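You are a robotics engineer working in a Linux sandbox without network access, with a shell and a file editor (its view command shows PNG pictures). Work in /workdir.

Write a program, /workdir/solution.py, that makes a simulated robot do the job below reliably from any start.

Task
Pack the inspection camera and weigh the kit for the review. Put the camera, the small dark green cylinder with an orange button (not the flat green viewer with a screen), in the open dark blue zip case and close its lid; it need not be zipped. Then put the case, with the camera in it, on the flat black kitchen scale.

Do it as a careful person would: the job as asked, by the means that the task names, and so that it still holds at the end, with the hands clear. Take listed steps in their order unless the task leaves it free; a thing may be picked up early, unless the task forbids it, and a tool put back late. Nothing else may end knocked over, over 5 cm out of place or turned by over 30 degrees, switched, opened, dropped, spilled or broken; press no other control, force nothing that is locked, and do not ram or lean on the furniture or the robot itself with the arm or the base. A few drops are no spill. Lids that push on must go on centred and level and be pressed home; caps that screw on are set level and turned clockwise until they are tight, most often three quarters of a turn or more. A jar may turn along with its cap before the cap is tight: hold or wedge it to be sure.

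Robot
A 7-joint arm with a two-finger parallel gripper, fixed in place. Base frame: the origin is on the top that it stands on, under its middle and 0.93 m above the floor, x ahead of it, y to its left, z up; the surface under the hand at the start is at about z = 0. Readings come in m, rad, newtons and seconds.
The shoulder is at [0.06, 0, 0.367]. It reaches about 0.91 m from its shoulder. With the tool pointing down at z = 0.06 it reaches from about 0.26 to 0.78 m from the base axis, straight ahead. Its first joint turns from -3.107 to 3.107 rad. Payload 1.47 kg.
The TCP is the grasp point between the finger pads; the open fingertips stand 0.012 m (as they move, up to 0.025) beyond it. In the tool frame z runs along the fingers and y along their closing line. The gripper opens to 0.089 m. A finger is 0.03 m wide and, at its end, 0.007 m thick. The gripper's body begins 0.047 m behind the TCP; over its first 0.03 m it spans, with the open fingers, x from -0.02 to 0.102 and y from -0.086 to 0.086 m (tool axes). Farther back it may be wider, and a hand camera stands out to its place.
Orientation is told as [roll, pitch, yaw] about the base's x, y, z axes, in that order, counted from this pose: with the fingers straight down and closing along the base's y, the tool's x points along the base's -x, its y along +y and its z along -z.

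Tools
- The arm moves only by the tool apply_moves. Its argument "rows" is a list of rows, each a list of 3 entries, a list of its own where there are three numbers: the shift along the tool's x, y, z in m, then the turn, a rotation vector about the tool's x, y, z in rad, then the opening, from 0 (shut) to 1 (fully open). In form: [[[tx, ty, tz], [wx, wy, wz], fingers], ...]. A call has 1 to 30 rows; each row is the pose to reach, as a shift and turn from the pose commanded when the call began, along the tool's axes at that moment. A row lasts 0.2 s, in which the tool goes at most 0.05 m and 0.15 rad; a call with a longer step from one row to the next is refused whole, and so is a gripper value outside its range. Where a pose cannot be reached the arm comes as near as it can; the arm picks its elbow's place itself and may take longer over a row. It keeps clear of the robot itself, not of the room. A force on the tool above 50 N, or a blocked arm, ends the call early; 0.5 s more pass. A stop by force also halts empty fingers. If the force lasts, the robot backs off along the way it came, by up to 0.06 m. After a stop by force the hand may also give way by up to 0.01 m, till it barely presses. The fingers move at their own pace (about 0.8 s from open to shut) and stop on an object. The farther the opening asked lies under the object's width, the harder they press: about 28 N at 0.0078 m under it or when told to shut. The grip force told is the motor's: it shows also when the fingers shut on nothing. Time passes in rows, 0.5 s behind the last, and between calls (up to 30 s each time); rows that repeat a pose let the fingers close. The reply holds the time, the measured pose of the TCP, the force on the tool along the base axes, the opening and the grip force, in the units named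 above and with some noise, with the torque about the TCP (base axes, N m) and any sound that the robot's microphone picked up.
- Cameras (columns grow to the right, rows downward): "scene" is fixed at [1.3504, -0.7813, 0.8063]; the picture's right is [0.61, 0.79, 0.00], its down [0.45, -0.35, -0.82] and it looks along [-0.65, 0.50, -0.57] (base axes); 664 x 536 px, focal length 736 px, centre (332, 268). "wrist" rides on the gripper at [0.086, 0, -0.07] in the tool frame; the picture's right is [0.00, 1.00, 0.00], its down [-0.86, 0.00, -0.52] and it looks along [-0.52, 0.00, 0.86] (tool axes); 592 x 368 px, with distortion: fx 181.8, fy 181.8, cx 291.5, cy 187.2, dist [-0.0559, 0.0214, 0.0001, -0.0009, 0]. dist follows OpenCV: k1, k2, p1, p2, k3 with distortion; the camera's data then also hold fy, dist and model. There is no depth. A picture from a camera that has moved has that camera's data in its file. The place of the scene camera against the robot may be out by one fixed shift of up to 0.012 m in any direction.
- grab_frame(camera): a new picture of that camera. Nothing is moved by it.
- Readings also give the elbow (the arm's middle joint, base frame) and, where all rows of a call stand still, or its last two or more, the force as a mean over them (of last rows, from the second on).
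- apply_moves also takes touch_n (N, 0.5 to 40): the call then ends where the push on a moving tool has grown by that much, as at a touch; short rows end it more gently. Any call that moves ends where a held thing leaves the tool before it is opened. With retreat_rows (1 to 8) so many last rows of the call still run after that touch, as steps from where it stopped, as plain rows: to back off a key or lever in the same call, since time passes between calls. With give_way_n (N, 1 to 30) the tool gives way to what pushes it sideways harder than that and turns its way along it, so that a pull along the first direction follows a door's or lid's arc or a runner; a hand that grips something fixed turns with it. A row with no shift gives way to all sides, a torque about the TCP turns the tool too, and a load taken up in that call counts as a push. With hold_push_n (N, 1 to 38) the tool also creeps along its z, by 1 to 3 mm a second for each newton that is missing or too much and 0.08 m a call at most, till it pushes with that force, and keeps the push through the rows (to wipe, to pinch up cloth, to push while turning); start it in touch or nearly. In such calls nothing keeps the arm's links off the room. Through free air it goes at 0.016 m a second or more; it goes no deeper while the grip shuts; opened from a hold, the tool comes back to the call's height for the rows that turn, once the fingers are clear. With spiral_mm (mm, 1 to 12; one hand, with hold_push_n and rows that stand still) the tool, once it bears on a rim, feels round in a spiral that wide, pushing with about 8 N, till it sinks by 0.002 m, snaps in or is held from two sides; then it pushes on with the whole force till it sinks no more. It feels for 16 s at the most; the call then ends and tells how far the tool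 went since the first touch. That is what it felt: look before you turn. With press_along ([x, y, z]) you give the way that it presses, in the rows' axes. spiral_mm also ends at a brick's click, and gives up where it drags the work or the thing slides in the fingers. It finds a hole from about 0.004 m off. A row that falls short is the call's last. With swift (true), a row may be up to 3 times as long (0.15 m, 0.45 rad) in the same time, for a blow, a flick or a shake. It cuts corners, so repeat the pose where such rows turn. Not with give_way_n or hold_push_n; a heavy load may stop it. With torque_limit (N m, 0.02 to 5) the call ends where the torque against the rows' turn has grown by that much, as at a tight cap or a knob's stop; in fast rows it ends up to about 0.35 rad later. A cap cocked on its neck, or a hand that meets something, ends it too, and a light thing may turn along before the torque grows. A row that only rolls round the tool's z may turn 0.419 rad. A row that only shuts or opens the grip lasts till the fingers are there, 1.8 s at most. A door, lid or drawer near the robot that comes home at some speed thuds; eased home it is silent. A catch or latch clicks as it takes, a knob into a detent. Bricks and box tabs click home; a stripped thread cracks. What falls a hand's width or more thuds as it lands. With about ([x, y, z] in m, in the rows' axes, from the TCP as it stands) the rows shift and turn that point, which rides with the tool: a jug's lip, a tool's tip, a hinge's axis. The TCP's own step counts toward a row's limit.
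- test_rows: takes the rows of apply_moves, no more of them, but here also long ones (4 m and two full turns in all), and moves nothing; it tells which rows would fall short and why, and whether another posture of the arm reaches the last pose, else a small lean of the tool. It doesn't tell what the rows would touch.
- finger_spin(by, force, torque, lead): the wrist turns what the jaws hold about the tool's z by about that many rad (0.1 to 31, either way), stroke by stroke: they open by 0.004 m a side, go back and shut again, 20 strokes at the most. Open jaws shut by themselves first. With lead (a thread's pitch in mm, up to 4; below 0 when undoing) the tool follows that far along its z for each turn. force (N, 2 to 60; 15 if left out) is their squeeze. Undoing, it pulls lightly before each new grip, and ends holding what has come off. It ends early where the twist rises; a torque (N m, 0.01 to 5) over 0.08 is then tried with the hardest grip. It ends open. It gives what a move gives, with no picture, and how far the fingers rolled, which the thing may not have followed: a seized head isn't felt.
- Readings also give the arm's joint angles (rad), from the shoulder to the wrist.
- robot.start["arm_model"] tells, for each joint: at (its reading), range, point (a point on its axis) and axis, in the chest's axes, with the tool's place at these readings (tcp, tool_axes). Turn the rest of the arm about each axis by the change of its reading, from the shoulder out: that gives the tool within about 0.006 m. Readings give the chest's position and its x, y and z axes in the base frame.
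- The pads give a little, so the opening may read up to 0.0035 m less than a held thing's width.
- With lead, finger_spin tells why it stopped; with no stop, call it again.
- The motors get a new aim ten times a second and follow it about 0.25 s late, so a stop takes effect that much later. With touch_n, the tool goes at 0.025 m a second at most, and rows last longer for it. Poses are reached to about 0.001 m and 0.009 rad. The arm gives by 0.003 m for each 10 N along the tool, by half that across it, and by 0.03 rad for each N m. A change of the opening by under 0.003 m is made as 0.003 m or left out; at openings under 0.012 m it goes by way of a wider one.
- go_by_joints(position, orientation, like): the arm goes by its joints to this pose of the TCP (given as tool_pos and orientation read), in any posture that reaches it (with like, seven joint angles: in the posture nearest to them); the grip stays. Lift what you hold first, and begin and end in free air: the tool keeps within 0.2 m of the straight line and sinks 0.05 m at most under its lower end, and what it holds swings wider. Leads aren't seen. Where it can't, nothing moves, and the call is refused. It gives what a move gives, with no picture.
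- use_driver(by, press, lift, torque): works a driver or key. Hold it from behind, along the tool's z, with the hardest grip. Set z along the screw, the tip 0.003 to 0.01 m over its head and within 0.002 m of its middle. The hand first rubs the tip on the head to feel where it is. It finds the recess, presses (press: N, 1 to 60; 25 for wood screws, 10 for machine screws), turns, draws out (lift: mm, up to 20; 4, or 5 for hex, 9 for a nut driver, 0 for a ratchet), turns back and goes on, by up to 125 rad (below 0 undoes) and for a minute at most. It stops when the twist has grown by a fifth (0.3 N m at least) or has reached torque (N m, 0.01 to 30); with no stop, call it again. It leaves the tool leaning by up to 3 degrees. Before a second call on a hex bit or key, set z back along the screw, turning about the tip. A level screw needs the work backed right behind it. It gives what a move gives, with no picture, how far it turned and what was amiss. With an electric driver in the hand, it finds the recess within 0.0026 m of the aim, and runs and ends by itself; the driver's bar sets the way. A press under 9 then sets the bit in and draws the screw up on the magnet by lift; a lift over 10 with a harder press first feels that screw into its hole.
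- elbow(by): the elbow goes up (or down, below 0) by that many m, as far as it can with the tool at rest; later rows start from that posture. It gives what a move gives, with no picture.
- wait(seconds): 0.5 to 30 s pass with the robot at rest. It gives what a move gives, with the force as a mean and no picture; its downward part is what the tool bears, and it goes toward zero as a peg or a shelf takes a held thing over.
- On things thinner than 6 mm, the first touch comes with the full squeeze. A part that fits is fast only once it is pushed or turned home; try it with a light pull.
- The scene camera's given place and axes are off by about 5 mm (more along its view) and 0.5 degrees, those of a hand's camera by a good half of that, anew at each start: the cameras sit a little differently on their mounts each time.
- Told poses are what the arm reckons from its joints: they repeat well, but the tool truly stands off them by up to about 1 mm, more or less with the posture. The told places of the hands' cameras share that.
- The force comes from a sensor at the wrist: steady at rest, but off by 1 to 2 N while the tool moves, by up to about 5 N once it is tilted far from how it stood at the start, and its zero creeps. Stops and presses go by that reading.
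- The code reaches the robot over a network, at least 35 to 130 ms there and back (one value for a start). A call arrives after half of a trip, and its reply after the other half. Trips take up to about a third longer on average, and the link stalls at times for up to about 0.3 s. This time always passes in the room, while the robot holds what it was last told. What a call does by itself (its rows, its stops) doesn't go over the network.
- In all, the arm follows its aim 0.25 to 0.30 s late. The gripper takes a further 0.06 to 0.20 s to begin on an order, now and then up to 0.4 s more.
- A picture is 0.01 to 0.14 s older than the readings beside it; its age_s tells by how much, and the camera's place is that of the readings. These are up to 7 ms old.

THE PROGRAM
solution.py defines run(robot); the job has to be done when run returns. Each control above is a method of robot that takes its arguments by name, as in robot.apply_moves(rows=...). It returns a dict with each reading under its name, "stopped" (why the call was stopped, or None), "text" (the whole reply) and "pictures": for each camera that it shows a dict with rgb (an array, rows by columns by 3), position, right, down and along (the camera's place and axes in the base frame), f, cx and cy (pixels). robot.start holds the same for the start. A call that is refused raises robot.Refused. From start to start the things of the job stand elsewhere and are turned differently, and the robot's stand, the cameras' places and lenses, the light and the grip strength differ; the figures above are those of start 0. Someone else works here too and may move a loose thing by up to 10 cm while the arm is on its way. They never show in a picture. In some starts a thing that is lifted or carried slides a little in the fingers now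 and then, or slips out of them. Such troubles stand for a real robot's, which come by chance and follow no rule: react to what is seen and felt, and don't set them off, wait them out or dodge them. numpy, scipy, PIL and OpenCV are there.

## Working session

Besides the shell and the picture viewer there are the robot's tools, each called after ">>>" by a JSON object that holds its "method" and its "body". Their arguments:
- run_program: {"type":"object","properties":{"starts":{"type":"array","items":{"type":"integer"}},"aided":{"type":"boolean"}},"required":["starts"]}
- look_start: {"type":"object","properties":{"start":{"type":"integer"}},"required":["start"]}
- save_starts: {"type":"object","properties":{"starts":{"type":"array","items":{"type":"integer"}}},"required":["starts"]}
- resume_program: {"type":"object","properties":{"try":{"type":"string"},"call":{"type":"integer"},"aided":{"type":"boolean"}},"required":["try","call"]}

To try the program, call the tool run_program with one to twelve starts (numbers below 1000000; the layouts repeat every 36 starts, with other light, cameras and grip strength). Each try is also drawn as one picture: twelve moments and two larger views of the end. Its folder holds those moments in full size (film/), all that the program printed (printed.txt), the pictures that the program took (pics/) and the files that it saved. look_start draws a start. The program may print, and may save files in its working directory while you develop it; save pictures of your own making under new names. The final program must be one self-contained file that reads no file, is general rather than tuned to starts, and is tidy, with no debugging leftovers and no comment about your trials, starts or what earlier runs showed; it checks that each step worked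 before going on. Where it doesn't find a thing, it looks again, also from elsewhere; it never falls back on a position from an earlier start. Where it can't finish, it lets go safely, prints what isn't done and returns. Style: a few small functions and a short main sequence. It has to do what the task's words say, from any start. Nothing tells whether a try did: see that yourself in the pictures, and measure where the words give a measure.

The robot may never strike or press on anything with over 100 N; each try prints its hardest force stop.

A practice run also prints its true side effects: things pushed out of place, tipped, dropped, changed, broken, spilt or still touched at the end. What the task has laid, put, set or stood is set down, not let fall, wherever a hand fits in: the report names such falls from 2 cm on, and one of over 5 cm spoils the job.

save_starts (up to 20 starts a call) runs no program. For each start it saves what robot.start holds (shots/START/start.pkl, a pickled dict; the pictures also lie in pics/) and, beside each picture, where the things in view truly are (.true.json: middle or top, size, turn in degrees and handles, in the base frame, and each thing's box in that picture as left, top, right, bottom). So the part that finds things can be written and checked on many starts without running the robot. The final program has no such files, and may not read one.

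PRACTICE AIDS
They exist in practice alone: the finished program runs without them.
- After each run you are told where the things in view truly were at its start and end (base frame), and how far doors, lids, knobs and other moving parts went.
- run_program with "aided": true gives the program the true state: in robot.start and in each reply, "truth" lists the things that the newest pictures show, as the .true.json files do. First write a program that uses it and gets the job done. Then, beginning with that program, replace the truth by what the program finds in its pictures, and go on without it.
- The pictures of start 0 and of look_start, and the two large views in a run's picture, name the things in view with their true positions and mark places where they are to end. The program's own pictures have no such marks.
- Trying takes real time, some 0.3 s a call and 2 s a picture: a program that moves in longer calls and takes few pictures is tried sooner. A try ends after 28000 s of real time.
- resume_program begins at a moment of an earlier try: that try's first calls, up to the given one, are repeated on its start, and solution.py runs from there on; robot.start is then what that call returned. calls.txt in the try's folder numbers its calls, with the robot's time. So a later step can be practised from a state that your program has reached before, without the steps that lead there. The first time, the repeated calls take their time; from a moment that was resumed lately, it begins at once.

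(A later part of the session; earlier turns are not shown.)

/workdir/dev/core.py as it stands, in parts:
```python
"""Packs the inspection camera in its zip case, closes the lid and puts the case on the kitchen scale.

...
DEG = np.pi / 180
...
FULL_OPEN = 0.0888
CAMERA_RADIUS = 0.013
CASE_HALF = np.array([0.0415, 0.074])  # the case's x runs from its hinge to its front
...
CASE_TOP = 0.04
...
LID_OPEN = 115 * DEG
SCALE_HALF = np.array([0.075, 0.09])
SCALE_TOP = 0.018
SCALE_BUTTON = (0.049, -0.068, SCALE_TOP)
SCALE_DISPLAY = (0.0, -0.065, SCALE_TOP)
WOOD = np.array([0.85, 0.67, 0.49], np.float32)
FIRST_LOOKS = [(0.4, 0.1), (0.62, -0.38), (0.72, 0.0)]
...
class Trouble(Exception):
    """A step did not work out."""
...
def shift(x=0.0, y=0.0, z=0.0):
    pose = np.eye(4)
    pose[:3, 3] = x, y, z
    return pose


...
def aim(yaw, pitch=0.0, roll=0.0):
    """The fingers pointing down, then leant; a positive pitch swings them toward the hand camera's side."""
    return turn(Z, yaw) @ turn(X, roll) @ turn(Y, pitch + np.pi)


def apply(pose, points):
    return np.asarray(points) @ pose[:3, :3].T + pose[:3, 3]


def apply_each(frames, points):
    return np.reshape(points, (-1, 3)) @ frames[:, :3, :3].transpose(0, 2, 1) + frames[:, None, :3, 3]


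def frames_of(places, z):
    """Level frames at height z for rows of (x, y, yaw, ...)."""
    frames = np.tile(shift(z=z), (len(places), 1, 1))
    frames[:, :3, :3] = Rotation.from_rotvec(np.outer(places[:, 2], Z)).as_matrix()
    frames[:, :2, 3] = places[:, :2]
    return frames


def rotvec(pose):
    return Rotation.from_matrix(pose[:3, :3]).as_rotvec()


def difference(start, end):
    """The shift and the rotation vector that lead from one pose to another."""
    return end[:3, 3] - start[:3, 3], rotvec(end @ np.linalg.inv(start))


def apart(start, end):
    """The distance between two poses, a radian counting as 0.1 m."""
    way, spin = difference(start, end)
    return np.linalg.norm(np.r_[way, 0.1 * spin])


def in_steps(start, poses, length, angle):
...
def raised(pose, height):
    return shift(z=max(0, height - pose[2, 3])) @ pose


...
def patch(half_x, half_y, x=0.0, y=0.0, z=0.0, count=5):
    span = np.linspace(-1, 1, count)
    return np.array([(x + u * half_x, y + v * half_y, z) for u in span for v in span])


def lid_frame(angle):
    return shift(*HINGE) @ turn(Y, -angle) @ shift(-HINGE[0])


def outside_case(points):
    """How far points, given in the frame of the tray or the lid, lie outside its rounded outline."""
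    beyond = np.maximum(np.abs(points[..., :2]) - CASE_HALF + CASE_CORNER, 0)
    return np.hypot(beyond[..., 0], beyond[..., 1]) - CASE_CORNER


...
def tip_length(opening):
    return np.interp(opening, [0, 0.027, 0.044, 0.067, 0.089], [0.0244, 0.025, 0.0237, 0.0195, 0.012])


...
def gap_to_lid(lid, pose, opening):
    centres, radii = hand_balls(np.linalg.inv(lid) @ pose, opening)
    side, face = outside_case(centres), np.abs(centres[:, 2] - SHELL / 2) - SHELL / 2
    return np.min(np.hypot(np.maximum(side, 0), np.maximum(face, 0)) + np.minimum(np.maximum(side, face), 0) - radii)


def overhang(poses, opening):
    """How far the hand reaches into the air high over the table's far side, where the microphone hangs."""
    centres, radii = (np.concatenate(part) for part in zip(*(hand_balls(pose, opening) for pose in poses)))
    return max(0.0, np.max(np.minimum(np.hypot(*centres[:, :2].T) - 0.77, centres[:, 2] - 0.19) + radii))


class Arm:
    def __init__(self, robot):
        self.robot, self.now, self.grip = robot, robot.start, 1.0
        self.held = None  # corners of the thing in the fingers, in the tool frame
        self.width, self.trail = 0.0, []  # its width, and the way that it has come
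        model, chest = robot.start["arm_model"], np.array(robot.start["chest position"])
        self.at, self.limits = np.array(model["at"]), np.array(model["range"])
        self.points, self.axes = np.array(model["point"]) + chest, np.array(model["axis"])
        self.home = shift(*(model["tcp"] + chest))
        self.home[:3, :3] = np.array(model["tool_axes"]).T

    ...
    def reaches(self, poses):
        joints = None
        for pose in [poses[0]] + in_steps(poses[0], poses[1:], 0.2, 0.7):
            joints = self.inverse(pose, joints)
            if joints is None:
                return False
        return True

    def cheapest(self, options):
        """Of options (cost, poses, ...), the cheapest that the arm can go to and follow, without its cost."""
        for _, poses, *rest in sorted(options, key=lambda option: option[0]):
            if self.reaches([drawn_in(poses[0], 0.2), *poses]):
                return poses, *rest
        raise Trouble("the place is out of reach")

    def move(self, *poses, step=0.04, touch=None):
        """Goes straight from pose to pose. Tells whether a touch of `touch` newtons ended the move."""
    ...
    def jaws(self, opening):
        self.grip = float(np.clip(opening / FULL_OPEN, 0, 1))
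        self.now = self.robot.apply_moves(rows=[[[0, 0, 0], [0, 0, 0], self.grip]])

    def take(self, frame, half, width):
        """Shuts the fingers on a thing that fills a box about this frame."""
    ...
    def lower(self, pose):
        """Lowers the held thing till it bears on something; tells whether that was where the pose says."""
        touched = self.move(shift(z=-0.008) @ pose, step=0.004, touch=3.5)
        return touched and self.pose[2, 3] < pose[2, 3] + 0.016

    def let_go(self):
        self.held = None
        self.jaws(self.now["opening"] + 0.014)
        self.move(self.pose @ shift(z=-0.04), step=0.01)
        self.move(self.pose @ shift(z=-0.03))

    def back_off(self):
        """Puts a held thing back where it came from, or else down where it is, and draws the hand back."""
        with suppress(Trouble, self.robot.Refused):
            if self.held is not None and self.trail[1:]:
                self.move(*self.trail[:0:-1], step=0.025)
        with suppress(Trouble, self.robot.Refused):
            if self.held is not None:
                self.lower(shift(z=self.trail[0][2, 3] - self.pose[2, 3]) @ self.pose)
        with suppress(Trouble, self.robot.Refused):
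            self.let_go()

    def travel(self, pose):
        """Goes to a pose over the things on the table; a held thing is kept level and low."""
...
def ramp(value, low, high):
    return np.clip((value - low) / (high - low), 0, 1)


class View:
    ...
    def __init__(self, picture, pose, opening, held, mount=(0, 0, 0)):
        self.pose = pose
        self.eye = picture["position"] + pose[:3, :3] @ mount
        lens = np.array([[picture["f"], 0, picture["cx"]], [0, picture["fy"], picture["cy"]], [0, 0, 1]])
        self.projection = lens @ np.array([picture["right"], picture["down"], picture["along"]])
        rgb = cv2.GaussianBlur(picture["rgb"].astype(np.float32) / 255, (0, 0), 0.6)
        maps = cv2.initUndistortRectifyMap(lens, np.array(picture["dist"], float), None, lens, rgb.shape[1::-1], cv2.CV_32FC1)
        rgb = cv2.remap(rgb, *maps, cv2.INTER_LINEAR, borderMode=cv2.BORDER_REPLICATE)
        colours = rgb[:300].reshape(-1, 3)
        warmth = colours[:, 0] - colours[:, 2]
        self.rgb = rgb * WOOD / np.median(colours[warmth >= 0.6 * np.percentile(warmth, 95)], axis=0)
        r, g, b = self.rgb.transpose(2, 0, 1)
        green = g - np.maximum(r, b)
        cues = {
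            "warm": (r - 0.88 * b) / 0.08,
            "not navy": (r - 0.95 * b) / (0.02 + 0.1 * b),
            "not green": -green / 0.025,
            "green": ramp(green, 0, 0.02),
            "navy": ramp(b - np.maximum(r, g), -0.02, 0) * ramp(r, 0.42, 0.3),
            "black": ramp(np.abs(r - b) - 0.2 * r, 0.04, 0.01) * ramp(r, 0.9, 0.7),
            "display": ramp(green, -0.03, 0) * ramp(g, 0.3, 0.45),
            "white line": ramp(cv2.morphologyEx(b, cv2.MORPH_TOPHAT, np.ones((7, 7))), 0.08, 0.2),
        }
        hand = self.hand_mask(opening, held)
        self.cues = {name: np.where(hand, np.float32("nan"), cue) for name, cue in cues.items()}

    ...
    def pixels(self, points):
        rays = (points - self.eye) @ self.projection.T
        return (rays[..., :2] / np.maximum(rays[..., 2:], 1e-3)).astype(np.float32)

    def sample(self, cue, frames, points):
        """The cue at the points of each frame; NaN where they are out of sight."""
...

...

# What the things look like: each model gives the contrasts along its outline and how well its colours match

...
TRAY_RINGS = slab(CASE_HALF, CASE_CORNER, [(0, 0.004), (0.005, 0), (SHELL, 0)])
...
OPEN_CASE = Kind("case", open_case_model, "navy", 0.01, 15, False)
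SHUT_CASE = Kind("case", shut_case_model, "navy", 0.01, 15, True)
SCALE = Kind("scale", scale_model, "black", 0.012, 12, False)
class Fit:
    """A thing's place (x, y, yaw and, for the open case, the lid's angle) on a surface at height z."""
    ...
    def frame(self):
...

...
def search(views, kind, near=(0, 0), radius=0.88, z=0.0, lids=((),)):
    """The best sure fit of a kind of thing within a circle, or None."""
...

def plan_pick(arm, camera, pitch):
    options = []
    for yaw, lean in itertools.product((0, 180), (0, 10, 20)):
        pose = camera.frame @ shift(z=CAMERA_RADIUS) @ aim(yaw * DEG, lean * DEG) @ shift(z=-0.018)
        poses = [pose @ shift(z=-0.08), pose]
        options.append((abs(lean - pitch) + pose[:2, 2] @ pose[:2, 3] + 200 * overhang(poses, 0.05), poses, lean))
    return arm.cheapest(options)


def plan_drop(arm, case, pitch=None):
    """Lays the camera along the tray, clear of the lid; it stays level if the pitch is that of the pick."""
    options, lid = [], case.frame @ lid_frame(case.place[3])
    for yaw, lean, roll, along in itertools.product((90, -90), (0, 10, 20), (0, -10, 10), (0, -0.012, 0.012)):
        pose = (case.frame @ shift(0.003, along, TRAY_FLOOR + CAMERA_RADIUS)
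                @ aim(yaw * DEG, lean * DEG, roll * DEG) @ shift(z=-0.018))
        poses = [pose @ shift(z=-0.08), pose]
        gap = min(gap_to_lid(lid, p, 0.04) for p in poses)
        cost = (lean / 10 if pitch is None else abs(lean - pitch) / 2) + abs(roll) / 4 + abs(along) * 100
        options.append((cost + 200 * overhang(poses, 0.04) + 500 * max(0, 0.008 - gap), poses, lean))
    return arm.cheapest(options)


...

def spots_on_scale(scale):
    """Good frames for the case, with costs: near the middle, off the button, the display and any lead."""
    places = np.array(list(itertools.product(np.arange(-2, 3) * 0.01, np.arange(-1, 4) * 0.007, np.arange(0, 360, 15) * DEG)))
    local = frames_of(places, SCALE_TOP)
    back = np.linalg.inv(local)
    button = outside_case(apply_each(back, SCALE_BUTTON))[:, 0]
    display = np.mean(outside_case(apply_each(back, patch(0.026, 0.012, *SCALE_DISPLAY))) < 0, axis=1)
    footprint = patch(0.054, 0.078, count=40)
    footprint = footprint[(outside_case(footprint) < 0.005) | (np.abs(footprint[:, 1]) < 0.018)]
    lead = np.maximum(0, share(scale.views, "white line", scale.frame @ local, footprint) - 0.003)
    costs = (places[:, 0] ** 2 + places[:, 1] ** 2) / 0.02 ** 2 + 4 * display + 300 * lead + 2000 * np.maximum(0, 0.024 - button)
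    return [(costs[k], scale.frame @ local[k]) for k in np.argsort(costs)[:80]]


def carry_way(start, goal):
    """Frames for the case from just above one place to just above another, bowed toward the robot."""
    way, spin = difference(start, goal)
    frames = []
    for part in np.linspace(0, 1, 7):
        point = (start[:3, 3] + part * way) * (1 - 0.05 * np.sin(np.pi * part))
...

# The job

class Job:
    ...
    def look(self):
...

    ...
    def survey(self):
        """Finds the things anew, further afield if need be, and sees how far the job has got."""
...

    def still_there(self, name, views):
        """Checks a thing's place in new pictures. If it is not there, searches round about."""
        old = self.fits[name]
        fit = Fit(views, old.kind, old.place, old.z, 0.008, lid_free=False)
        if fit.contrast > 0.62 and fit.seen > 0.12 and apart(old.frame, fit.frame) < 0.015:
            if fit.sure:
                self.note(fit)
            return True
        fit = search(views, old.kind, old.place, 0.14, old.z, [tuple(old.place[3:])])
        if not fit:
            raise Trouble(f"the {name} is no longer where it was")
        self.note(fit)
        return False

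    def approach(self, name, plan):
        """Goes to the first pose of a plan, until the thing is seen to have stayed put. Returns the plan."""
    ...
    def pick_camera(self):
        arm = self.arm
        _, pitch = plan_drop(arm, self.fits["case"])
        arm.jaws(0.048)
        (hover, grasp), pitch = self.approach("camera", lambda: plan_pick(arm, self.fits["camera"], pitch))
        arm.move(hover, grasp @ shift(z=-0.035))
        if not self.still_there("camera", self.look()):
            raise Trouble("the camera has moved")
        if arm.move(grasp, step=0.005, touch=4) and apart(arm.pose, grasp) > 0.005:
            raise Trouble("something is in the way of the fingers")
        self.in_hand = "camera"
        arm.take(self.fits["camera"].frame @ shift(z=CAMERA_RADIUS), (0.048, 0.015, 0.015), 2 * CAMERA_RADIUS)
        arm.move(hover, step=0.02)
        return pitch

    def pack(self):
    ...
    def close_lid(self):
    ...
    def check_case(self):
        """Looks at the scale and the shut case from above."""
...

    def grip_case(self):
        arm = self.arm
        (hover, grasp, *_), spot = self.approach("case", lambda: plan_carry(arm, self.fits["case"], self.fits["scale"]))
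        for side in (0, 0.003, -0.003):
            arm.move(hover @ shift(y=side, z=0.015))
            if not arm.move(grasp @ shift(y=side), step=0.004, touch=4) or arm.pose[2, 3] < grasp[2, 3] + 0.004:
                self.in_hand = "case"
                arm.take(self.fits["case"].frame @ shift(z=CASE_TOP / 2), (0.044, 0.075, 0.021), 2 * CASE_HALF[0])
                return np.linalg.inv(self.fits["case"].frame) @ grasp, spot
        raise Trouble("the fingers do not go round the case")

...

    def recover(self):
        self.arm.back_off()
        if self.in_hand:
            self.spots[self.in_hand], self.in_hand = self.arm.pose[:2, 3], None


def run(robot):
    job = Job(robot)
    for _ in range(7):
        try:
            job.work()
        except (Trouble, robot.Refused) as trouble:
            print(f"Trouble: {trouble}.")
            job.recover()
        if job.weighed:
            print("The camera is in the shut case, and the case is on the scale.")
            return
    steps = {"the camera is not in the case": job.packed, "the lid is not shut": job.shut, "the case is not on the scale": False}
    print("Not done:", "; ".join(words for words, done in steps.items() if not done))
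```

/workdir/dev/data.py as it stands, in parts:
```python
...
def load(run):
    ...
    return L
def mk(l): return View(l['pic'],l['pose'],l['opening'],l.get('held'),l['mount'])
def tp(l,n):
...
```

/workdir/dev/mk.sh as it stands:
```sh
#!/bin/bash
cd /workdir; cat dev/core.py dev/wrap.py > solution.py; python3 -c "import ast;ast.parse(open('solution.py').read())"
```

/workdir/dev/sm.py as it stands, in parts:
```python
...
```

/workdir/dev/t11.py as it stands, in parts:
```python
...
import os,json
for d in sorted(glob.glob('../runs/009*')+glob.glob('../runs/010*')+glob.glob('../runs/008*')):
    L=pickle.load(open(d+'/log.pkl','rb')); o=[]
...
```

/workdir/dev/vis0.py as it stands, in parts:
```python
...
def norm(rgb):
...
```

View /workdir/dev/a.png

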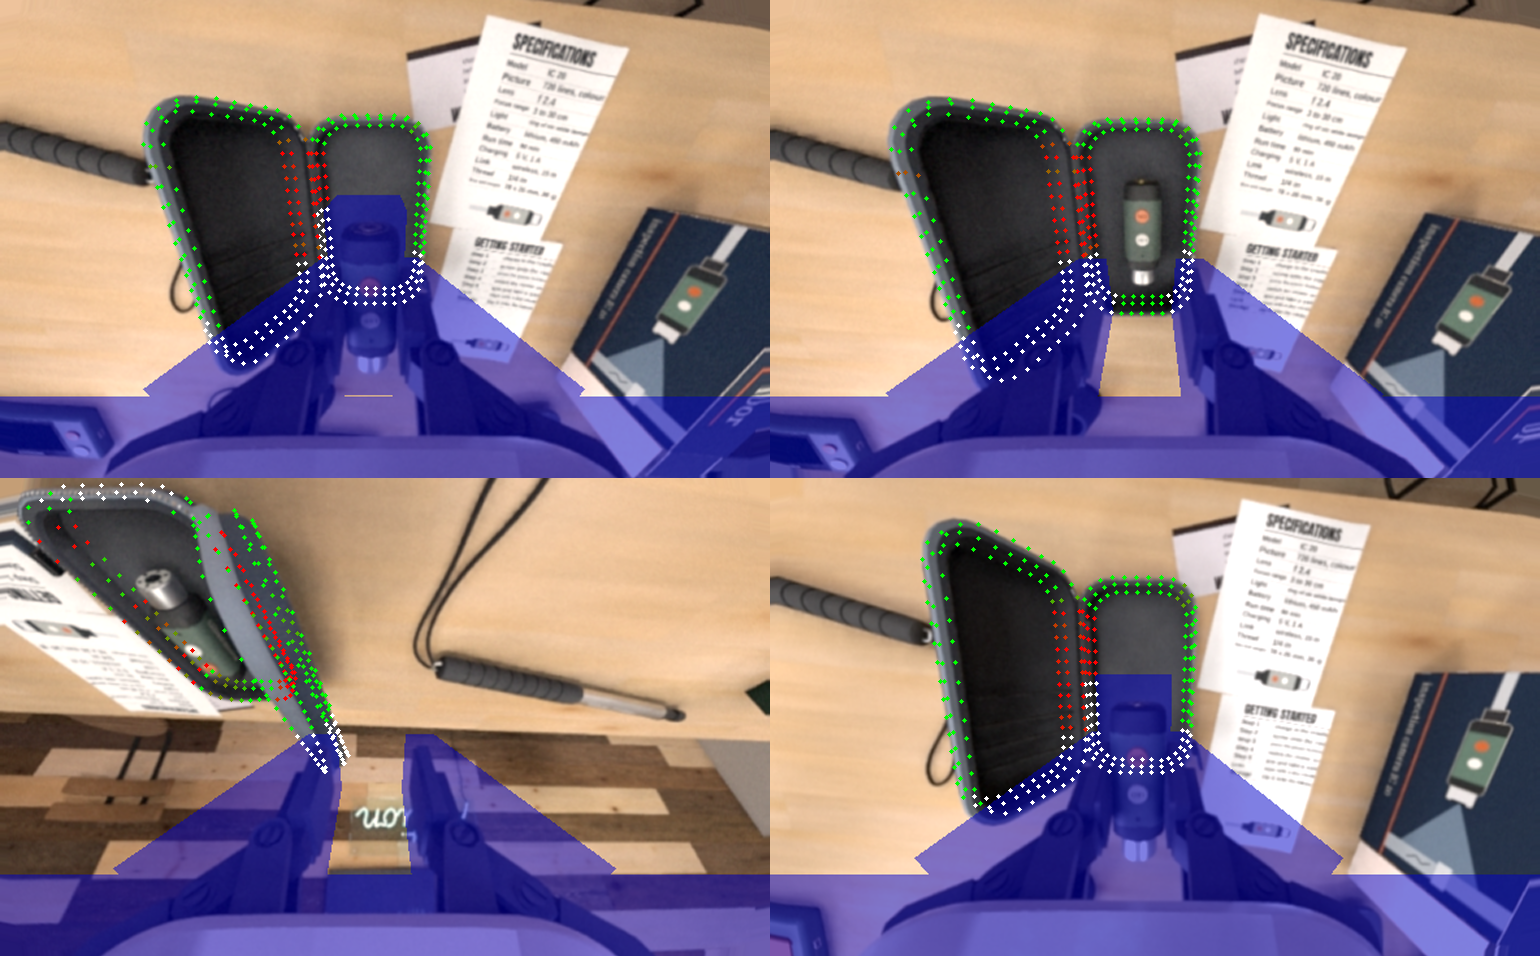

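```bash
cd /workdir/dev; cp core.py core_v2.py; python3 - <<'E'
s=open('core.py').read()
def rep(a,b,n=1):
    global s
    assert s.count(a)==n,(a,s.count(a)); s=s.replace(a,b)
def between(a,b,new):
    global s
    i=s.index(a); j=s.index(b,i); s=s[:i]+new+s[j:]
rep('''WOOD = np''','''CARRY_HEIGHT = 0.04  # of the case's bottom: over the scale and small things, yet no way to fall
WOOD = np''')
rep('''            "not navy": (r - 0.95 * b) / (0.02 + 0.1 * b),
''','''            "not navy": np.maximum((r - 0.95 * b) / (0.02 + 0.1 * b), (r - 0.6) / 0.1),
''')
rep('''        cues = {
''','''        wood = ramp((r - b) / (r + 0.1), 0.15, 0.25)
        cues = {
            "wood": wood,
            "clutter": cv2.morphologyEx((1 - wood) * ramp(g, 0.55, 0.4), cv2.MORPH_OPEN, np.ones((5, 5))),
''')
rep('''# What the things look like''','''def sag(first, later, case):
    """How far the held case has slid in the fingers since the first picture, going by the lettering on its lid."""
    slides = list(itertools.product((0, -0.001, 0.001), [0], np.r_[0:25, -8:0] * -0.001))
    lid = first.pixels(apply_each(np.array([case @ shift(*slide) for slide in slides]), patch(0.01, 0.03, z=CASE_TOP, count=45)))
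    marks = []
    for red in (first.rgb[:310, :, 0], later.rgb[:310, :, 0]):
        values = cv2.remap(np.log((red + 0.05) / (cv2.GaussianBlur(red, (0, 0), 3) + 0.05)), lid, None, cv2.INTER_LINEAR)
        marks.append(values / (np.linalg.norm(values, axis=1, keepdims=True) + 1e-6))
    return abs(slides[np.argmax(marks[1] @ marks[0][0])][2])


# What the things look like''')
between('def plan_pick(','def plan_drop(','''def plan_pick(arm, camera, case, pitch):
    """A low grip round the camera's middle, clear of the lid."""
    options, lid = [], case.frame @ lid_frame(case.place[3])
    for yaw, lean in itertools.product((0, 180), (0, 10, 20)):
        pose = camera.frame @ shift(z=CAMERA_RADIUS) @ aim(yaw * DEG, lean * DEG) @ shift(z=-0.0145 - lean * 0.0002)
        poses = [pose @ shift(z=-0.08), pose]
        gap = min(gap_to_lid(lid, p, 0.048) for p in poses)
        cost = abs(lean - pitch) + pose[:2, 2] @ pose[:2, 3] + 200 * overhang(poses, 0.048)
        options.append((cost + 3000 * max(0, 0.008 - gap), poses, lean))
    return arm.cheapest(options)


''')
rep('''lean * DEG, roll * DEG) @ shift(z=-0.018))''','''lean * DEG, roll * DEG) @ shift(z=-0.016))''')
between('    return [(costs[k], scale.frame','# The job','''    best = [k for yaw in np.unique(places[:, 2]) for k in sorted(np.flatnonzero(places[:, 2] == yaw), key=costs.item)[:4]]
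    return [(costs[k], scale.frame @ local[k]) for k in best]


def plan_grip(arm, case, scale):
    """A grip across the shut case, right down beside the tray, and a spot on the scale that it can reach."""
    options, spots = [], spots_on_scale(scale)
    for yaw, pitch, along in itertools.product((90, -90), (0, 10, 20, 30, 40), (0, -0.015, 0.015)):
        grip = shift(0, along, 0.002 + 0.015 * np.sin(pitch * DEG)) @ aim(yaw * DEG, pitch * DEG) @ shift(z=-0.014)
        poses = [case.frame @ grip @ shift(z=-0.064), case.frame @ grip]
        if not arm.reaches(poses):
            continue
        cost = (pitch / 15) ** 2 + abs(along) * 200 + 200 * overhang(poses, FULL_OPEN)
        for extra, goal in spots:
            spin = abs(difference(case.frame, goal)[1][2])
            options.append((cost + extra + 0.5 * spin, poses + [shift(z=CARRY_HEIGHT) @ goal @ grip, goal @ grip], goal))
    return arm.cheapest(options)


def ground(case, scale, frames):
    """For each frame of the case: how much of the table under it is taken up by things, and how much is not bare wood."""
    footprint = patch(*(CASE_HALF + 0.012), count=15)
    own, plate = (apply_each(np.linalg.inv(fit.frame) @ frames, footprint) for fit in (case, scale))
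    clutter, wood = ([view.sample(cue, frames, footprint) for view in scale.views] for cue in ("clutter", "wood"))
    clutter, wood = np.nan_to_num(clutter, nan=1).min(axis=0), np.nan_to_num(wood).max(axis=0)
    elsewhere = outside_case(own) > 0.012
    taken = np.maximum(clutter * elsewhere, np.all(np.abs(plate[..., :2]) < SCALE_HALF, axis=-1))
    return taken.mean(axis=1), np.mean((1 - wood) * elsewhere, axis=1)


def plan_carry(arm, case, scale, goal, grip):
    """Short legs over the barest part of the table. For each: the pose aloft, and that set down if there is room."""
    way, spin = difference(case.frame, goal)
    parts = np.linspace(0, 1, int(apart(case.frame, goal) / 0.06) + 2)
    options = []
    for bow in (0.02, 0.05, 0.08, 0.11):
        points = (case.place[:2] + np.outer(parts, way[:2])) * (1 - bow * np.sin(np.pi * parts))[:, None]
        frames = frames_of(np.c_[points, case.place[2] + parts * spin[2]], 0)
        taken, covered = ground(case, scale, frames)
        rests = [frame @ grip if share < 0.01 else None for frame, share in zip(frames, taken)]
        rests[0], rests[-1] = case.frame @ grip, goal @ grip
        options.append((np.mean(4 * taken + covered), list(shift(z=CARRY_HEIGHT) @ frames @ grip), rests))
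    return arm.cheapest(options)


def plan_press(arm, case):
    """The shut fingers over the middle of the lid, and on it."""
    options = []
    for yaw, pitch in itertools.product(range(0, 360, 30), (0, 15, 30)):
        pose = case.frame @ shift(z=CASE_TOP + 0.015 * np.sin(pitch * DEG)) @ aim(yaw * DEG, pitch * DEG) @ shift(z=-tip_length(0))
        options.append((pitch / 15 + 5 * apart(arm.pose, pose) + 200 * overhang([pose], 0), [shift(z=0.02) @ pose, pose]))
    return arm.cheapest(options)[0]


''')
rep('''    def still_there(self, name, views):''','''    def still_there(self, name, views, within=0.015):''')
rep('''fit.contrast > 0.62 and fit.seen > 0.12 and apart(old.frame, fit.frame) < 0.015''','''fit.contrast > 0.55 and fit.seen > 0.12 and apart(old.frame, fit.frame) < within''')
rep('''self.still_there("camera", self.look()):''','''self.still_there("camera", self.look(), within=0.009):''')
rep('''plan_pick(arm, self.fits["camera"], pitch))''','''plan_pick(arm, self.fits["camera"], self.fits["case"], pitch))''')
between('    def grip_case(self):','    def recover(self):','''    def grip_case(self, hover, grasp):
        arm = self.arm
        for side in (0, 0.003, -0.003):
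            arm.move(hover @ shift(y=side, z=0.015))
            if not arm.move(grasp @ shift(y=side), step=0.004, touch=4) or arm.pose[2, 3] < grasp[2, 3] + 0.004:
                self.in_hand = "case"
                return arm.take(self.fits["case"].frame @ shift(z=CASE_TOP / 2), (0.044, 0.075, 0.021), 2 * CASE_HALF[0])
        raise Trouble("the fingers do not go round the case")

    def weigh(self):
        """Carries the case leg by leg, watching it: if only the lid were left in the fingers, the tray would swing open."""
        arm, scale = self.arm, self.fits["scale"]
        (hover, grasp, *_), goal = self.approach("case", lambda: plan_grip(arm, self.fits["case"], scale))
        case = self.fits["case"]
        legs, rests = plan_carry(arm, case, scale, goal, np.linalg.inv(case.frame) @ grasp)
        self.grip_case(hover, grasp)
        first, = self.look()
        for leg, rest in zip(legs, rests):
            arm.move(leg, step=0.03)
            if rest is not None:
                arm.trail = [rest, leg]
            view, = self.look()
            if sag(first, view, case.frame) > 0.005:
                raise Trouble("the case is sliding in the fingers")
            if np.nansum(view.sample("wood", scale.frame[None], patch(0.058, 0.073, z=SCALE_TOP, count=9))) > 8:
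                arm.trail = [rests[0]] + legs[:1] if leg is legs[-1] else arm.trail
                raise Trouble("the scale has moved")
        if not arm.lower(rests[-1]):
            raise Trouble("the scale is not under the case")
        arm.let_go()
        self.spots["case"] = goal[:2, 3]

    def press_lid(self):
        """A light press sees the lid home; its height shows that the shut case stands on the scale."""
        arm, (hover, on) = self.arm, plan_press(self.arm, self.fits["case"])
        arm.jaws(0)
        arm.travel(hover)
        home = arm.lower(on) and abs(arm.pose[2, 3] - on[2, 3]) < 0.006
        arm.move(raised(hover, 0.16))
        if not home:
            raise Trouble("the lid is not at the height of a shut case on the scale")

    def work(self):
        self.survey()
        if not self.packed:
            self.pack()
        if not self.shut:
            self.close_lid()
            self.check_case()
        if not self.weighed:
            self.weigh()
            self.check_case()
        if not self.weighed:
            raise Trouble("the case does not stand on the scale")
        self.press_lid()

''')
between('def run(robot):','    steps = {','''def run(robot):
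    job = Job(robot)
    for _ in range(12):
        try:
            job.work()
            print("The camera is in the shut case, and the case is on the scale.")
            return
        except (Trouble, robot.Refused) as trouble:
            print(f"Trouble: {trouble}.")
            job.recover()
''')
open('core.py','w').write(s)
E
cat > t14.py <<'E'
from data import *
import time
class Rb: start=pickle.load(open('../shots/0/start.pkl','rb'))
for run in ('010_start81','010_start82','010_start79','010_start85'):
    L=load(run); ks=[i for i,l in enumerate(L) if l['tag'].startswith('check_case')][:2]; vs=[mk(L[k]) for k in ks]
    arm=Arm(Rb); scale=search(vs,SCALE); case=search(vs,SHUT_CASE); t=time.time()
    (h,g,*_),goal=plan_grip(arm,case,scale); t1=time.time()-t; grip=np.linalg.inv(case.frame)@g
    legs,rests=plan_carry(arm,case,scale,goal,grip)
    print(run,round(t1,1),round(time.time()-t,1),'pitch',np.degrees(np.arccos(-g[2,2])).round(),grip[:3,3]*1000,(np.linalg.inv(scale.frame)@goal)[:2,3]*1000,np.degrees(rotvec(np.linalg.inv(scale.frame)@goal)[2]).round())
    print('  ',[(*np.round(l[:2,3]*100).astype(int).tolist(),int(r is not None)) for l,r in zip(legs,rests)])
    k=[i for i,l in enumerate(L) if l['tag'].startswith('close_lid')][0]; l=L[k]
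    print('   push view',Fit([mk(l)],OPEN_CASE,np.r_[tp(l,'zip case'),LID_OPEN],0,0.008,False).contrast)
v=vs[1]; cv2.imwrite('a.png',np.hstack([np.clip(v.rgb[...,::-1],0,1)*255,np.nan_to_num(np.dstack([v.cues['clutter'],v.cues['wood'],v.cues['clutter']]))*255]))
E
python3 t14.py
```

```text
010_start81 5.4 5.4 pitch 40.0 [ 0.    9.   22.37] [-20.  21.] -135.0
   [(76, -7, 1), (72, -12, 1), (69, -16, 0), (67, -20, 0), (67, -25, 1), (68, -30, 0), (70, -37, 0), (74, -44, 1)]
   push view 0.8938846264855337
010_start82 4.2 4.2 pitch 20.0 [-0.    4.79 20.29] [-20.  -7.] 135.0
   [(70, -6, 1), (66, -11, 1), (63, -15, 0), (61, -19, 0), (61, -24, 0), (62, -29, 0), (64, -35, 0), (67, -42, 1)]
   push view 0.9152753656560725
010_start79 0.4 0.4 pitch 20.0 [-0.    4.79 20.29] [-0.  0.] 105.0
   [(77, -7, 1), (72, -11, 1), (68, -15, 0), (65, -19, 0), (64, -24, 0), (65, -29, 0), (66, -35, 0), (69, -41, 1)]
   push view 0.8094344793581495
010_start85 0.4 0.4 pitch 0.0 [ 0.  0. 16.] [-10.   0.] 90.0
   [(68, -10, 1), (63, -15, 0), (60, -19, 0), (59, -25, 0), (61, -31, 0), (65, -39, 1)]
   push view 0.9088401046453738[ WARN:0@15.281] global loadsave.cpp:1063 imwrite_ Unsupported depth image for selected encoder is fallbacked to CV_8U.
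```

View /workdir/dev/a.png

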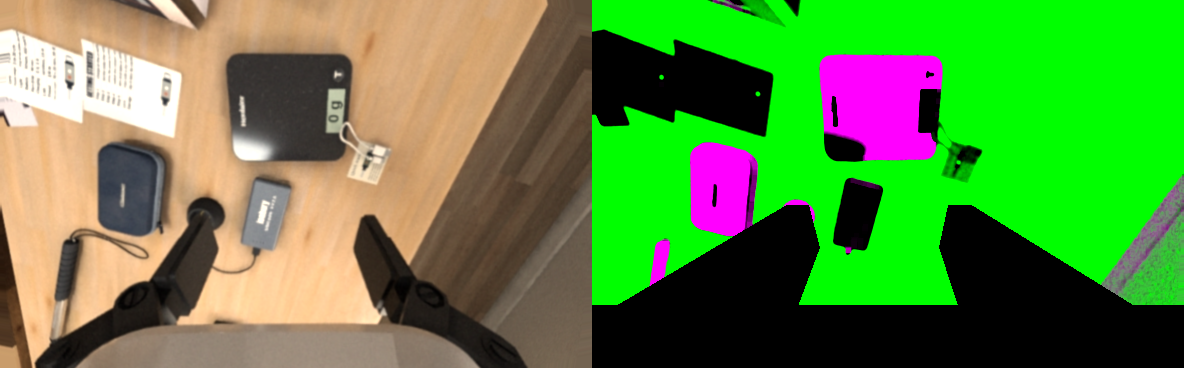

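```bash
cd /workdir/dev; python3 - <<'E'
import pickle
L=pickle.load(open('../runs/010_start81/log.pkl','rb'))
for n,x in L[-1]['known'].items():
    if any(w in n for w in ('box','cradle','bank','record','leaflet')): print({k:v for k,v in x.items() if k not in('box','corners')})
E
python3 - <<'E'
import sys; sys.path.insert(0,'/workdir/dev')
from data import *
L=load('010_start81'); ks=[i for i,l in enumerate(L) if l['tag'].startswith('check_case')][:2]; out=[]
xs,ys=np.meshgrid(np.arange(1.0,0.45,-0.001),np.arange(0.05,-0.55,-0.001),indexing='ij')
for k in ks:
    v=mk(L[k]); px=v.pixels(np.dstack([xs,ys,0*xs])); im=cv2.remap(np.clip(v.rgb[...,::-1],0,1)*255,px,None,cv2.INTER_LINEAR).astype('u1')
    for x in np.arange(0.5,1.0,0.1): cv2.line(im,(0,int((1-x)*1000)),(600,int((1-x)*1000)),(0,255,0)); cv2.putText(im,f'{x:.1f}',(0,int((1-x)*1000)),0,0.5,(0,0,255))
    for y in np.arange(0,-0.55,-0.1): cv2.line(im,(int((0.05-y)*1000),0),(int((0.05-y)*1000),550),(0,255,0)); cv2.putText(im,f'{y:.1f}',(int((0.05-y)*1000),545),0,0.5,(0,0,255))
    out.append(im); print(v.eye)
cv2.imwrite('/workdir/dev/a.png',np.hstack(out))
E
```

```text
{'name': 'power bank', 'centre': [0.527, -0.272, 0.011], 'size': [0.022, 0.066, 0.13], 'yaw': 135.0, 'tilt': 90, 'foot_top_z': [0.0, 0.022]}
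{'name': 'charging cradle', 'centre': [0.58, -0.177, 0.014], 'size': [0.068, 0.068, 0.028], 'yaw': -45.0, 'tilt': 0, 'foot_top_z': [0.0, 0.028]}
{'name': 'cradle plug', 'centre': [0.474, -0.219, 0.011], 'size': [0.008, 0.015, 0.02], 'yaw': 135.0, 'tilt': 90, 'foot_top_z': [0.007, 0.015]}
{'name': 'camera box dust flap', 'centre': [0.845, -0.34, 0.092], 'handles': [[0.836, -0.348, 0.092]], 'moves': 'turns', 'axis': [-0.69, 0.73, 0.0], 'pivot': [0.856, -0.329, 0.093], 'now': 88.8, 'shut_open': [0.0, 140.0]}
{'name': 'camera box inner flap', 'centre': [0.826, -0.327, 0.047], 'handles': [[0.814, -0.337, 0.047]], 'moves': 'turns', 'axis': [0.0, 0.0, -1.0], 'pivot': [0.84, -0.314, 0.0], 'now': 93.0, 'shut_open': [0.0, 150.0]}
{'name': 'camera box end flap', 'centre': [0.843, -0.365, 0.048], 'handles': [[0.84, -0.375, 0.047]], 'moves': 'turns', 'axis': [0.0, 0.0, 1.0], 'pivot': [0.87, -0.347, 0.0], 'now': 90.0, 'shut_open': [0.0, 160.0]}
{'name': 'cradle lead', 'centre': [0.483, -0.146, 0.003], 'top_z': 0.011}
{'name': 'user guide leaflet', 'centre': [0.802, -0.203, 0.001], 'top_z': 0.003, 'own_corners': [[0.716, -0.213, 0.0], [0.726, -0.223, 0.001], [0.83, -0.129, 0.001], [0.82, -0.119, 0.0]], 'lies_open': 0.57}
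{'name': 'specification leaflet', 'centre': [0.893, -0.095, 0.001], 'top_z': 0.004, 'own_corners': [[0.807, -0.101, 0.0], [0.816, -0.112, 0.001], [0.924, -0.023, 0.001], [0.915, -0.012, 0.001]], 'lies_open': 0.57}
{'name': 'recorder power button', 'centre': [0.803, -0.531, 0.039], 'handles': [[0.803, -0.531, 0.041]], 'moves': 'slides', 'axis': [0.0, 0.0, -1.0], 'now': -0.0, 'shut_open': [0.0, 0.002]}
[ 0.74 -0.05  0.31]
[ 0.63 -0.38  0.3 ]
```

View /workdir/dev/a.png

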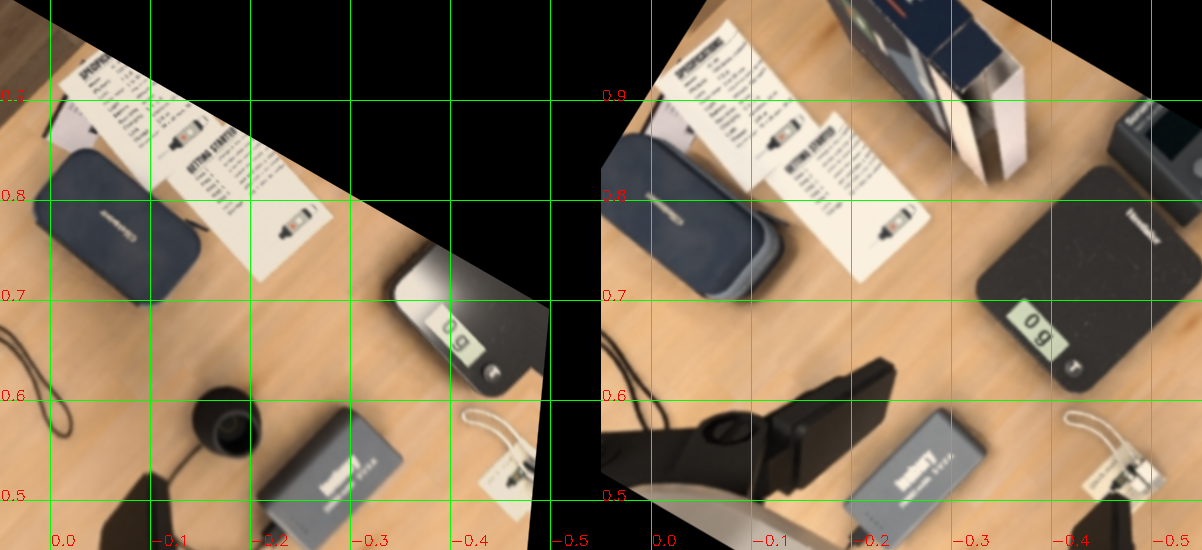

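```bash
cd /workdir/dev; cat > ed.py <<'E'
s=open('/workdir/dev/core.py').read()
def rep(a,b,n=1):
    global s
    assert s.count(a)==n,(a,s.count(a)); s=s.replace(a,b)
def between(a,b,new):
    global s
    i=s.index(a); j=s.index(b,i); s=s[:i]+new+s[j:]
def save(): open('/workdir/dev/core.py','w').write(s)
E
python3 - <<'E'
from ed import *
rep('ramp((r - b) / (r + 0.1), 0.15, 0.25)','ramp((r - b) / (r + 0.1), 0.18, 0.28)')
rep('ramp(g, 0.55, 0.4), cv2.MORPH_OPEN','ramp(g, 0.7, 0.6), cv2.MORPH_OPEN')
between('def spots_on_scale(','def plan_grip(','''def spots_on_scale(scale):
    """Frames for the case, with costs: near the middle, within the plate, off the button, the display and any lead."""
    places = np.array(list(itertools.product(np.arange(-3, 4) * 0.007, np.arange(-2, 4) * 0.007, np.arange(0, 360, 15) * DEG)))
    local = frames_of(places, SCALE_TOP)
    back = np.linalg.inv(local)
    plate = patch(0.072, 0.087, z=SCALE_TOP, count=80)
    plate = plate[(np.abs(plate[:, 0]) > 0.033) | (np.abs(plate[:, 1]) < 0.05)]  # without the display and the maker's name
    white = np.nan_to_num([view.sample("white line", scale.frame[None], plate)[0] for view in scale.views]).mean(axis=0)
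    lead = (outside_case(apply_each(back, plate[white > 0.2])) < 0.005) @ white[white > 0.2]
    button = outside_case(apply_each(back, SCALE_BUTTON))[:, 0]
    display = np.mean(outside_case(apply_each(back, patch(0.026, 0.012, *SCALE_DISPLAY))) < 0, axis=1)
    beyond = np.max(np.abs(apply_each(local, TRAY_RINGS(0))[..., :2]) - SCALE_HALF, axis=(1, 2))
    costs = ((places[:, 0] ** 2 + places[:, 1] ** 2) / 0.02 ** 2 + 4 * display + 0.2 * np.maximum(0, lead - 5)
             + 2000 * np.maximum(0, 0.022 - button) + 250 * np.maximum(0, beyond - 0.003))
    best = [k for yaw in np.unique(places[:, 2]) for k in sorted(np.flatnonzero(places[:, 2] == yaw), key=costs.item)[:4]]
    return [(costs[k], scale.frame @ local[k]) for k in best]


''')
between('def ground(','def plan_press(','''def ground(case, scale, frames):
    """For each frame of the case: the shares of the table under it that hold clutter, anything but wood, and the scale."""
    footprint = patch(*(CASE_HALF + 0.01), count=20)
    own, plate = (apply_each(np.linalg.inv(fit.frame) @ frames, footprint) for fit in (case, scale))
    on_scale = np.all(np.abs(plate[..., :2]) < SCALE_HALF + 0.008, axis=-1)
    table = (outside_case(own) > 0.015) & ~on_scale
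    clutter, wood = ([view.sample(cue, frames, footprint) for view in scale.views] for cue in ("clutter", "wood"))
    clutter, wood = np.nan_to_num(clutter, nan=1).min(axis=0), np.nan_to_num(wood).max(axis=0)
    return np.mean([clutter * table, (1 - wood) * table, on_scale], axis=2)


def plan_carry(arm, case, scale, goal, grip):
    """Short legs over the barest part of the table. For each: the pose aloft, and that set down if there is room."""
    way, spin = difference(case.frame, goal)
    parts = np.linspace(0, 1, int(apart(case.frame, goal) / 0.06) + 2)
    options = []
    for bow in np.arange(-2, 5) * 0.02:
        points = (case.place[:2] + np.outer(parts, way[:2])) * (1 - bow * np.sin(np.pi * parts))[:, None]
        frames = frames_of(np.c_[points, case.place[2] + parts * spin[2]], 0)
        clutter, covered, plate = ground(case, scale, frames)
        rests = [frame @ grip if taken < 0.012 else None for frame, taken in zip(frames, clutter + plate)]
        rests[0], rests[-1] = case.frame @ grip, goal @ grip
        cost = np.mean(20 * clutter + covered) + abs(bow - 0.04)
        options.append((cost, list(shift(z=CARRY_HEIGHT) @ frames @ grip), rests))
    return arm.cheapest(options)


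''')
between('            if rest is not None:\n','        if not arm.lower(rests[-1])','''            view, = self.look()
            if np.nansum(view.sample("wood", scale.frame[None], patch(0.058, 0.073, z=SCALE_TOP, count=9))) > 8:
                raise Trouble("the scale has moved")
            if rest is not None:
                arm.trail = [rest, leg]
            if sag(first, view, case.frame) > 0.005:
                raise Trouble("the case is sliding in the fingers")
''')
rep('''                self.lower(shift(z=self.trail[0][2, 3] - self.pose[2, 3]) @ self.pose)''','''                self.lower(shift(z=self.trail[0][2, 3] - self.pose[2, 3] - SCALE_TOP) @ self.pose)''')
rep('''        """Puts a held thing back where it came from, or else down where it is, and draws the hand back."""''','''        """Puts a held thing down where its trail begins, or else where it is, and draws the hand back."""''')
rep('''# its width, and the way that it has come''','''# its width, and its way from the last place where it can be put down''')
save()
E
cat > t14.py <<'E'
from data import *
import time
class Rb: start=pickle.load(open('../shots/0/start.pkl','rb'))
for run in sorted(glob.glob('../runs/009*')+glob.glob('../runs/010*')):
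    run=run[8:]
    L=load(run); ks=[i for i,l in enumerate(L) if l['tag'].startswith('check_case')][:2]; vs=[mk(L[k]) for k in ks]
    arm=Arm(Rb); scale=search(vs,SCALE); case=search(vs,SHUT_CASE); t=time.time()
    (h,g,*_),goal=plan_grip(arm,case,scale); t1=time.time()-t; grip=np.linalg.inv(case.frame)@g
    legs,rests=plan_carry(arm,case,scale,goal,grip)
    c=case.place; sh=np.array([0.036,-0.036]) if L[0]['known']['inspection camera']['centre'][0]<0.38 else np.zeros(2)
    fr=[f@np.linalg.inv(grip) for f in in_steps(legs[0],legs[1:],0.005,0.05)]
    def gap(p): return round(1000*min(outside_case(apply(np.linalg.inv(f),[*(np.array(p)-sh),0])) for f in fr))
    w=max(np.nansum(mk(l).sample('wood',scale.frame[None],patch(0.058,0.073,z=SCALE_TOP,count=9))) for l in L[:ks[1]+3])
    print(run[9:],f'{t1:.0f}s pitch',np.degrees(np.arccos(-g[2,2])).round(),round(grip[1,3]*1000-22*np.sin(np.arccos(-g[2,2]))*0),(np.linalg.inv(scale.frame)@goal)[:2,3]*1000,np.degrees(rotvec(np.linalg.inv(scale.frame)@goal)[2]).round(),
      ''.join(str(int(r is not None)) for r in rests),'cradle',gap((0.58,-0.177))-34,'bank',gap((0.592,-0.295)),'flaps',gap((0.812,-0.34)),gap((0.817,-0.385)),'wood',round(w,1))
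E
python3 t14.py
```

```text
72 1s pitch 20.0 5 [-0.  7.] -45.0 111110001 cradle 5 bank 7 flaps 82 100 wood 0.0
73 0s pitch 20.0 -5 [0. 0.] -75.0 11110001 cradle 14 bank 18 flaps 52 61 wood 0.0
74 0s pitch 10.0 -2 [-0.  0.] -90.0 1110001 cradle 17 bank 21 flaps 44 64 wood 0.0
75 0s pitch 10.0 2 [-0.  0.] -75.0 11110001 cradle 17 bank 15 flaps 58 65 wood 0.0
76 0s pitch 20.0 -5 [0. 0.] 90.0 1111001 cradle 18 bank 8 flaps 58 59 wood 0.1
77 1s pitch 20.0 5 [ 0. 14.] 120.0 111110001 cradle 23 bank 23 flaps 48 59 wood 0.0
78 0s pitch 0.0 0 [-0. -0.] -90.0 1110001 cradle 10 bank 25 flaps 56 64 wood 0.0
79 0s pitch 20.0 5 [-0.  0.] 105.0 11110001 cradle 24 bank 24 flaps 45 50 wood 0.0
80 0s pitch 10.0 2 [-0.  0.] -75.0 11110001 cradle 22 bank 28 flaps 35 33 wood 0.0
81 4s pitch 40.0 9 [ 0. 21.] -135.0 11111001 cradle 16 bank 23 flaps 33 25 wood 0.0
82 3s pitch 20.0 5 [0. 7.] 135.0 11110001 cradle 10 bank 31 flaps 77 89 wood 1.0
83 0s pitch 20.0 5 [0. 0.] -75.0 1110001 cradle 22 bank 27 flaps 31 29 wood 0.0
84 0s pitch 20.0 -5 [-0.  0.] -75.0 11110001 cradle 6 bank 34 flaps 69 81 wood 0.0
85 0s pitch 10.0 2 [0. 0.] 90.0 111001 cradle 5 bank 17 flaps 54 70 wood 0.0
```

```bash
cd /workdir; bash dev/mk.sh; cat >> dev/wrap.py <<'E'
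_sag=sag
def sag(*a):
    r=_sag(*a); print('  SAG',round(r*1000)); return r
E
bash dev/mk.sh; sed -i 's/F{F:.0f}.)/F{F:.0f}'"'"',"sag",",".join(l.split()[1] for l in T if "SAG" in l))/' dev/sm.py; tail -2 dev/sm.py
```

```text
    F=max(np.linalg.norm(eval(re.search(r' F (\[.*?\])',l)[1])) for l in T if ' F [' in l)
    print(d[14:],' '.join(f"{k[:5]}:{min(x[0] for x in v):.2f}/{min(x[1] for x in v):.2f}/{min(x[2] for x in v):.2f}(n{max(nx.get(k,[0])):.2f})" for k,v in c.items()),'|',' '.join(dict.fromkeys(pl)),f'F{F:.0f}',"sag",",".join(l.split()[1] for l in T if "SAG" in l))
```

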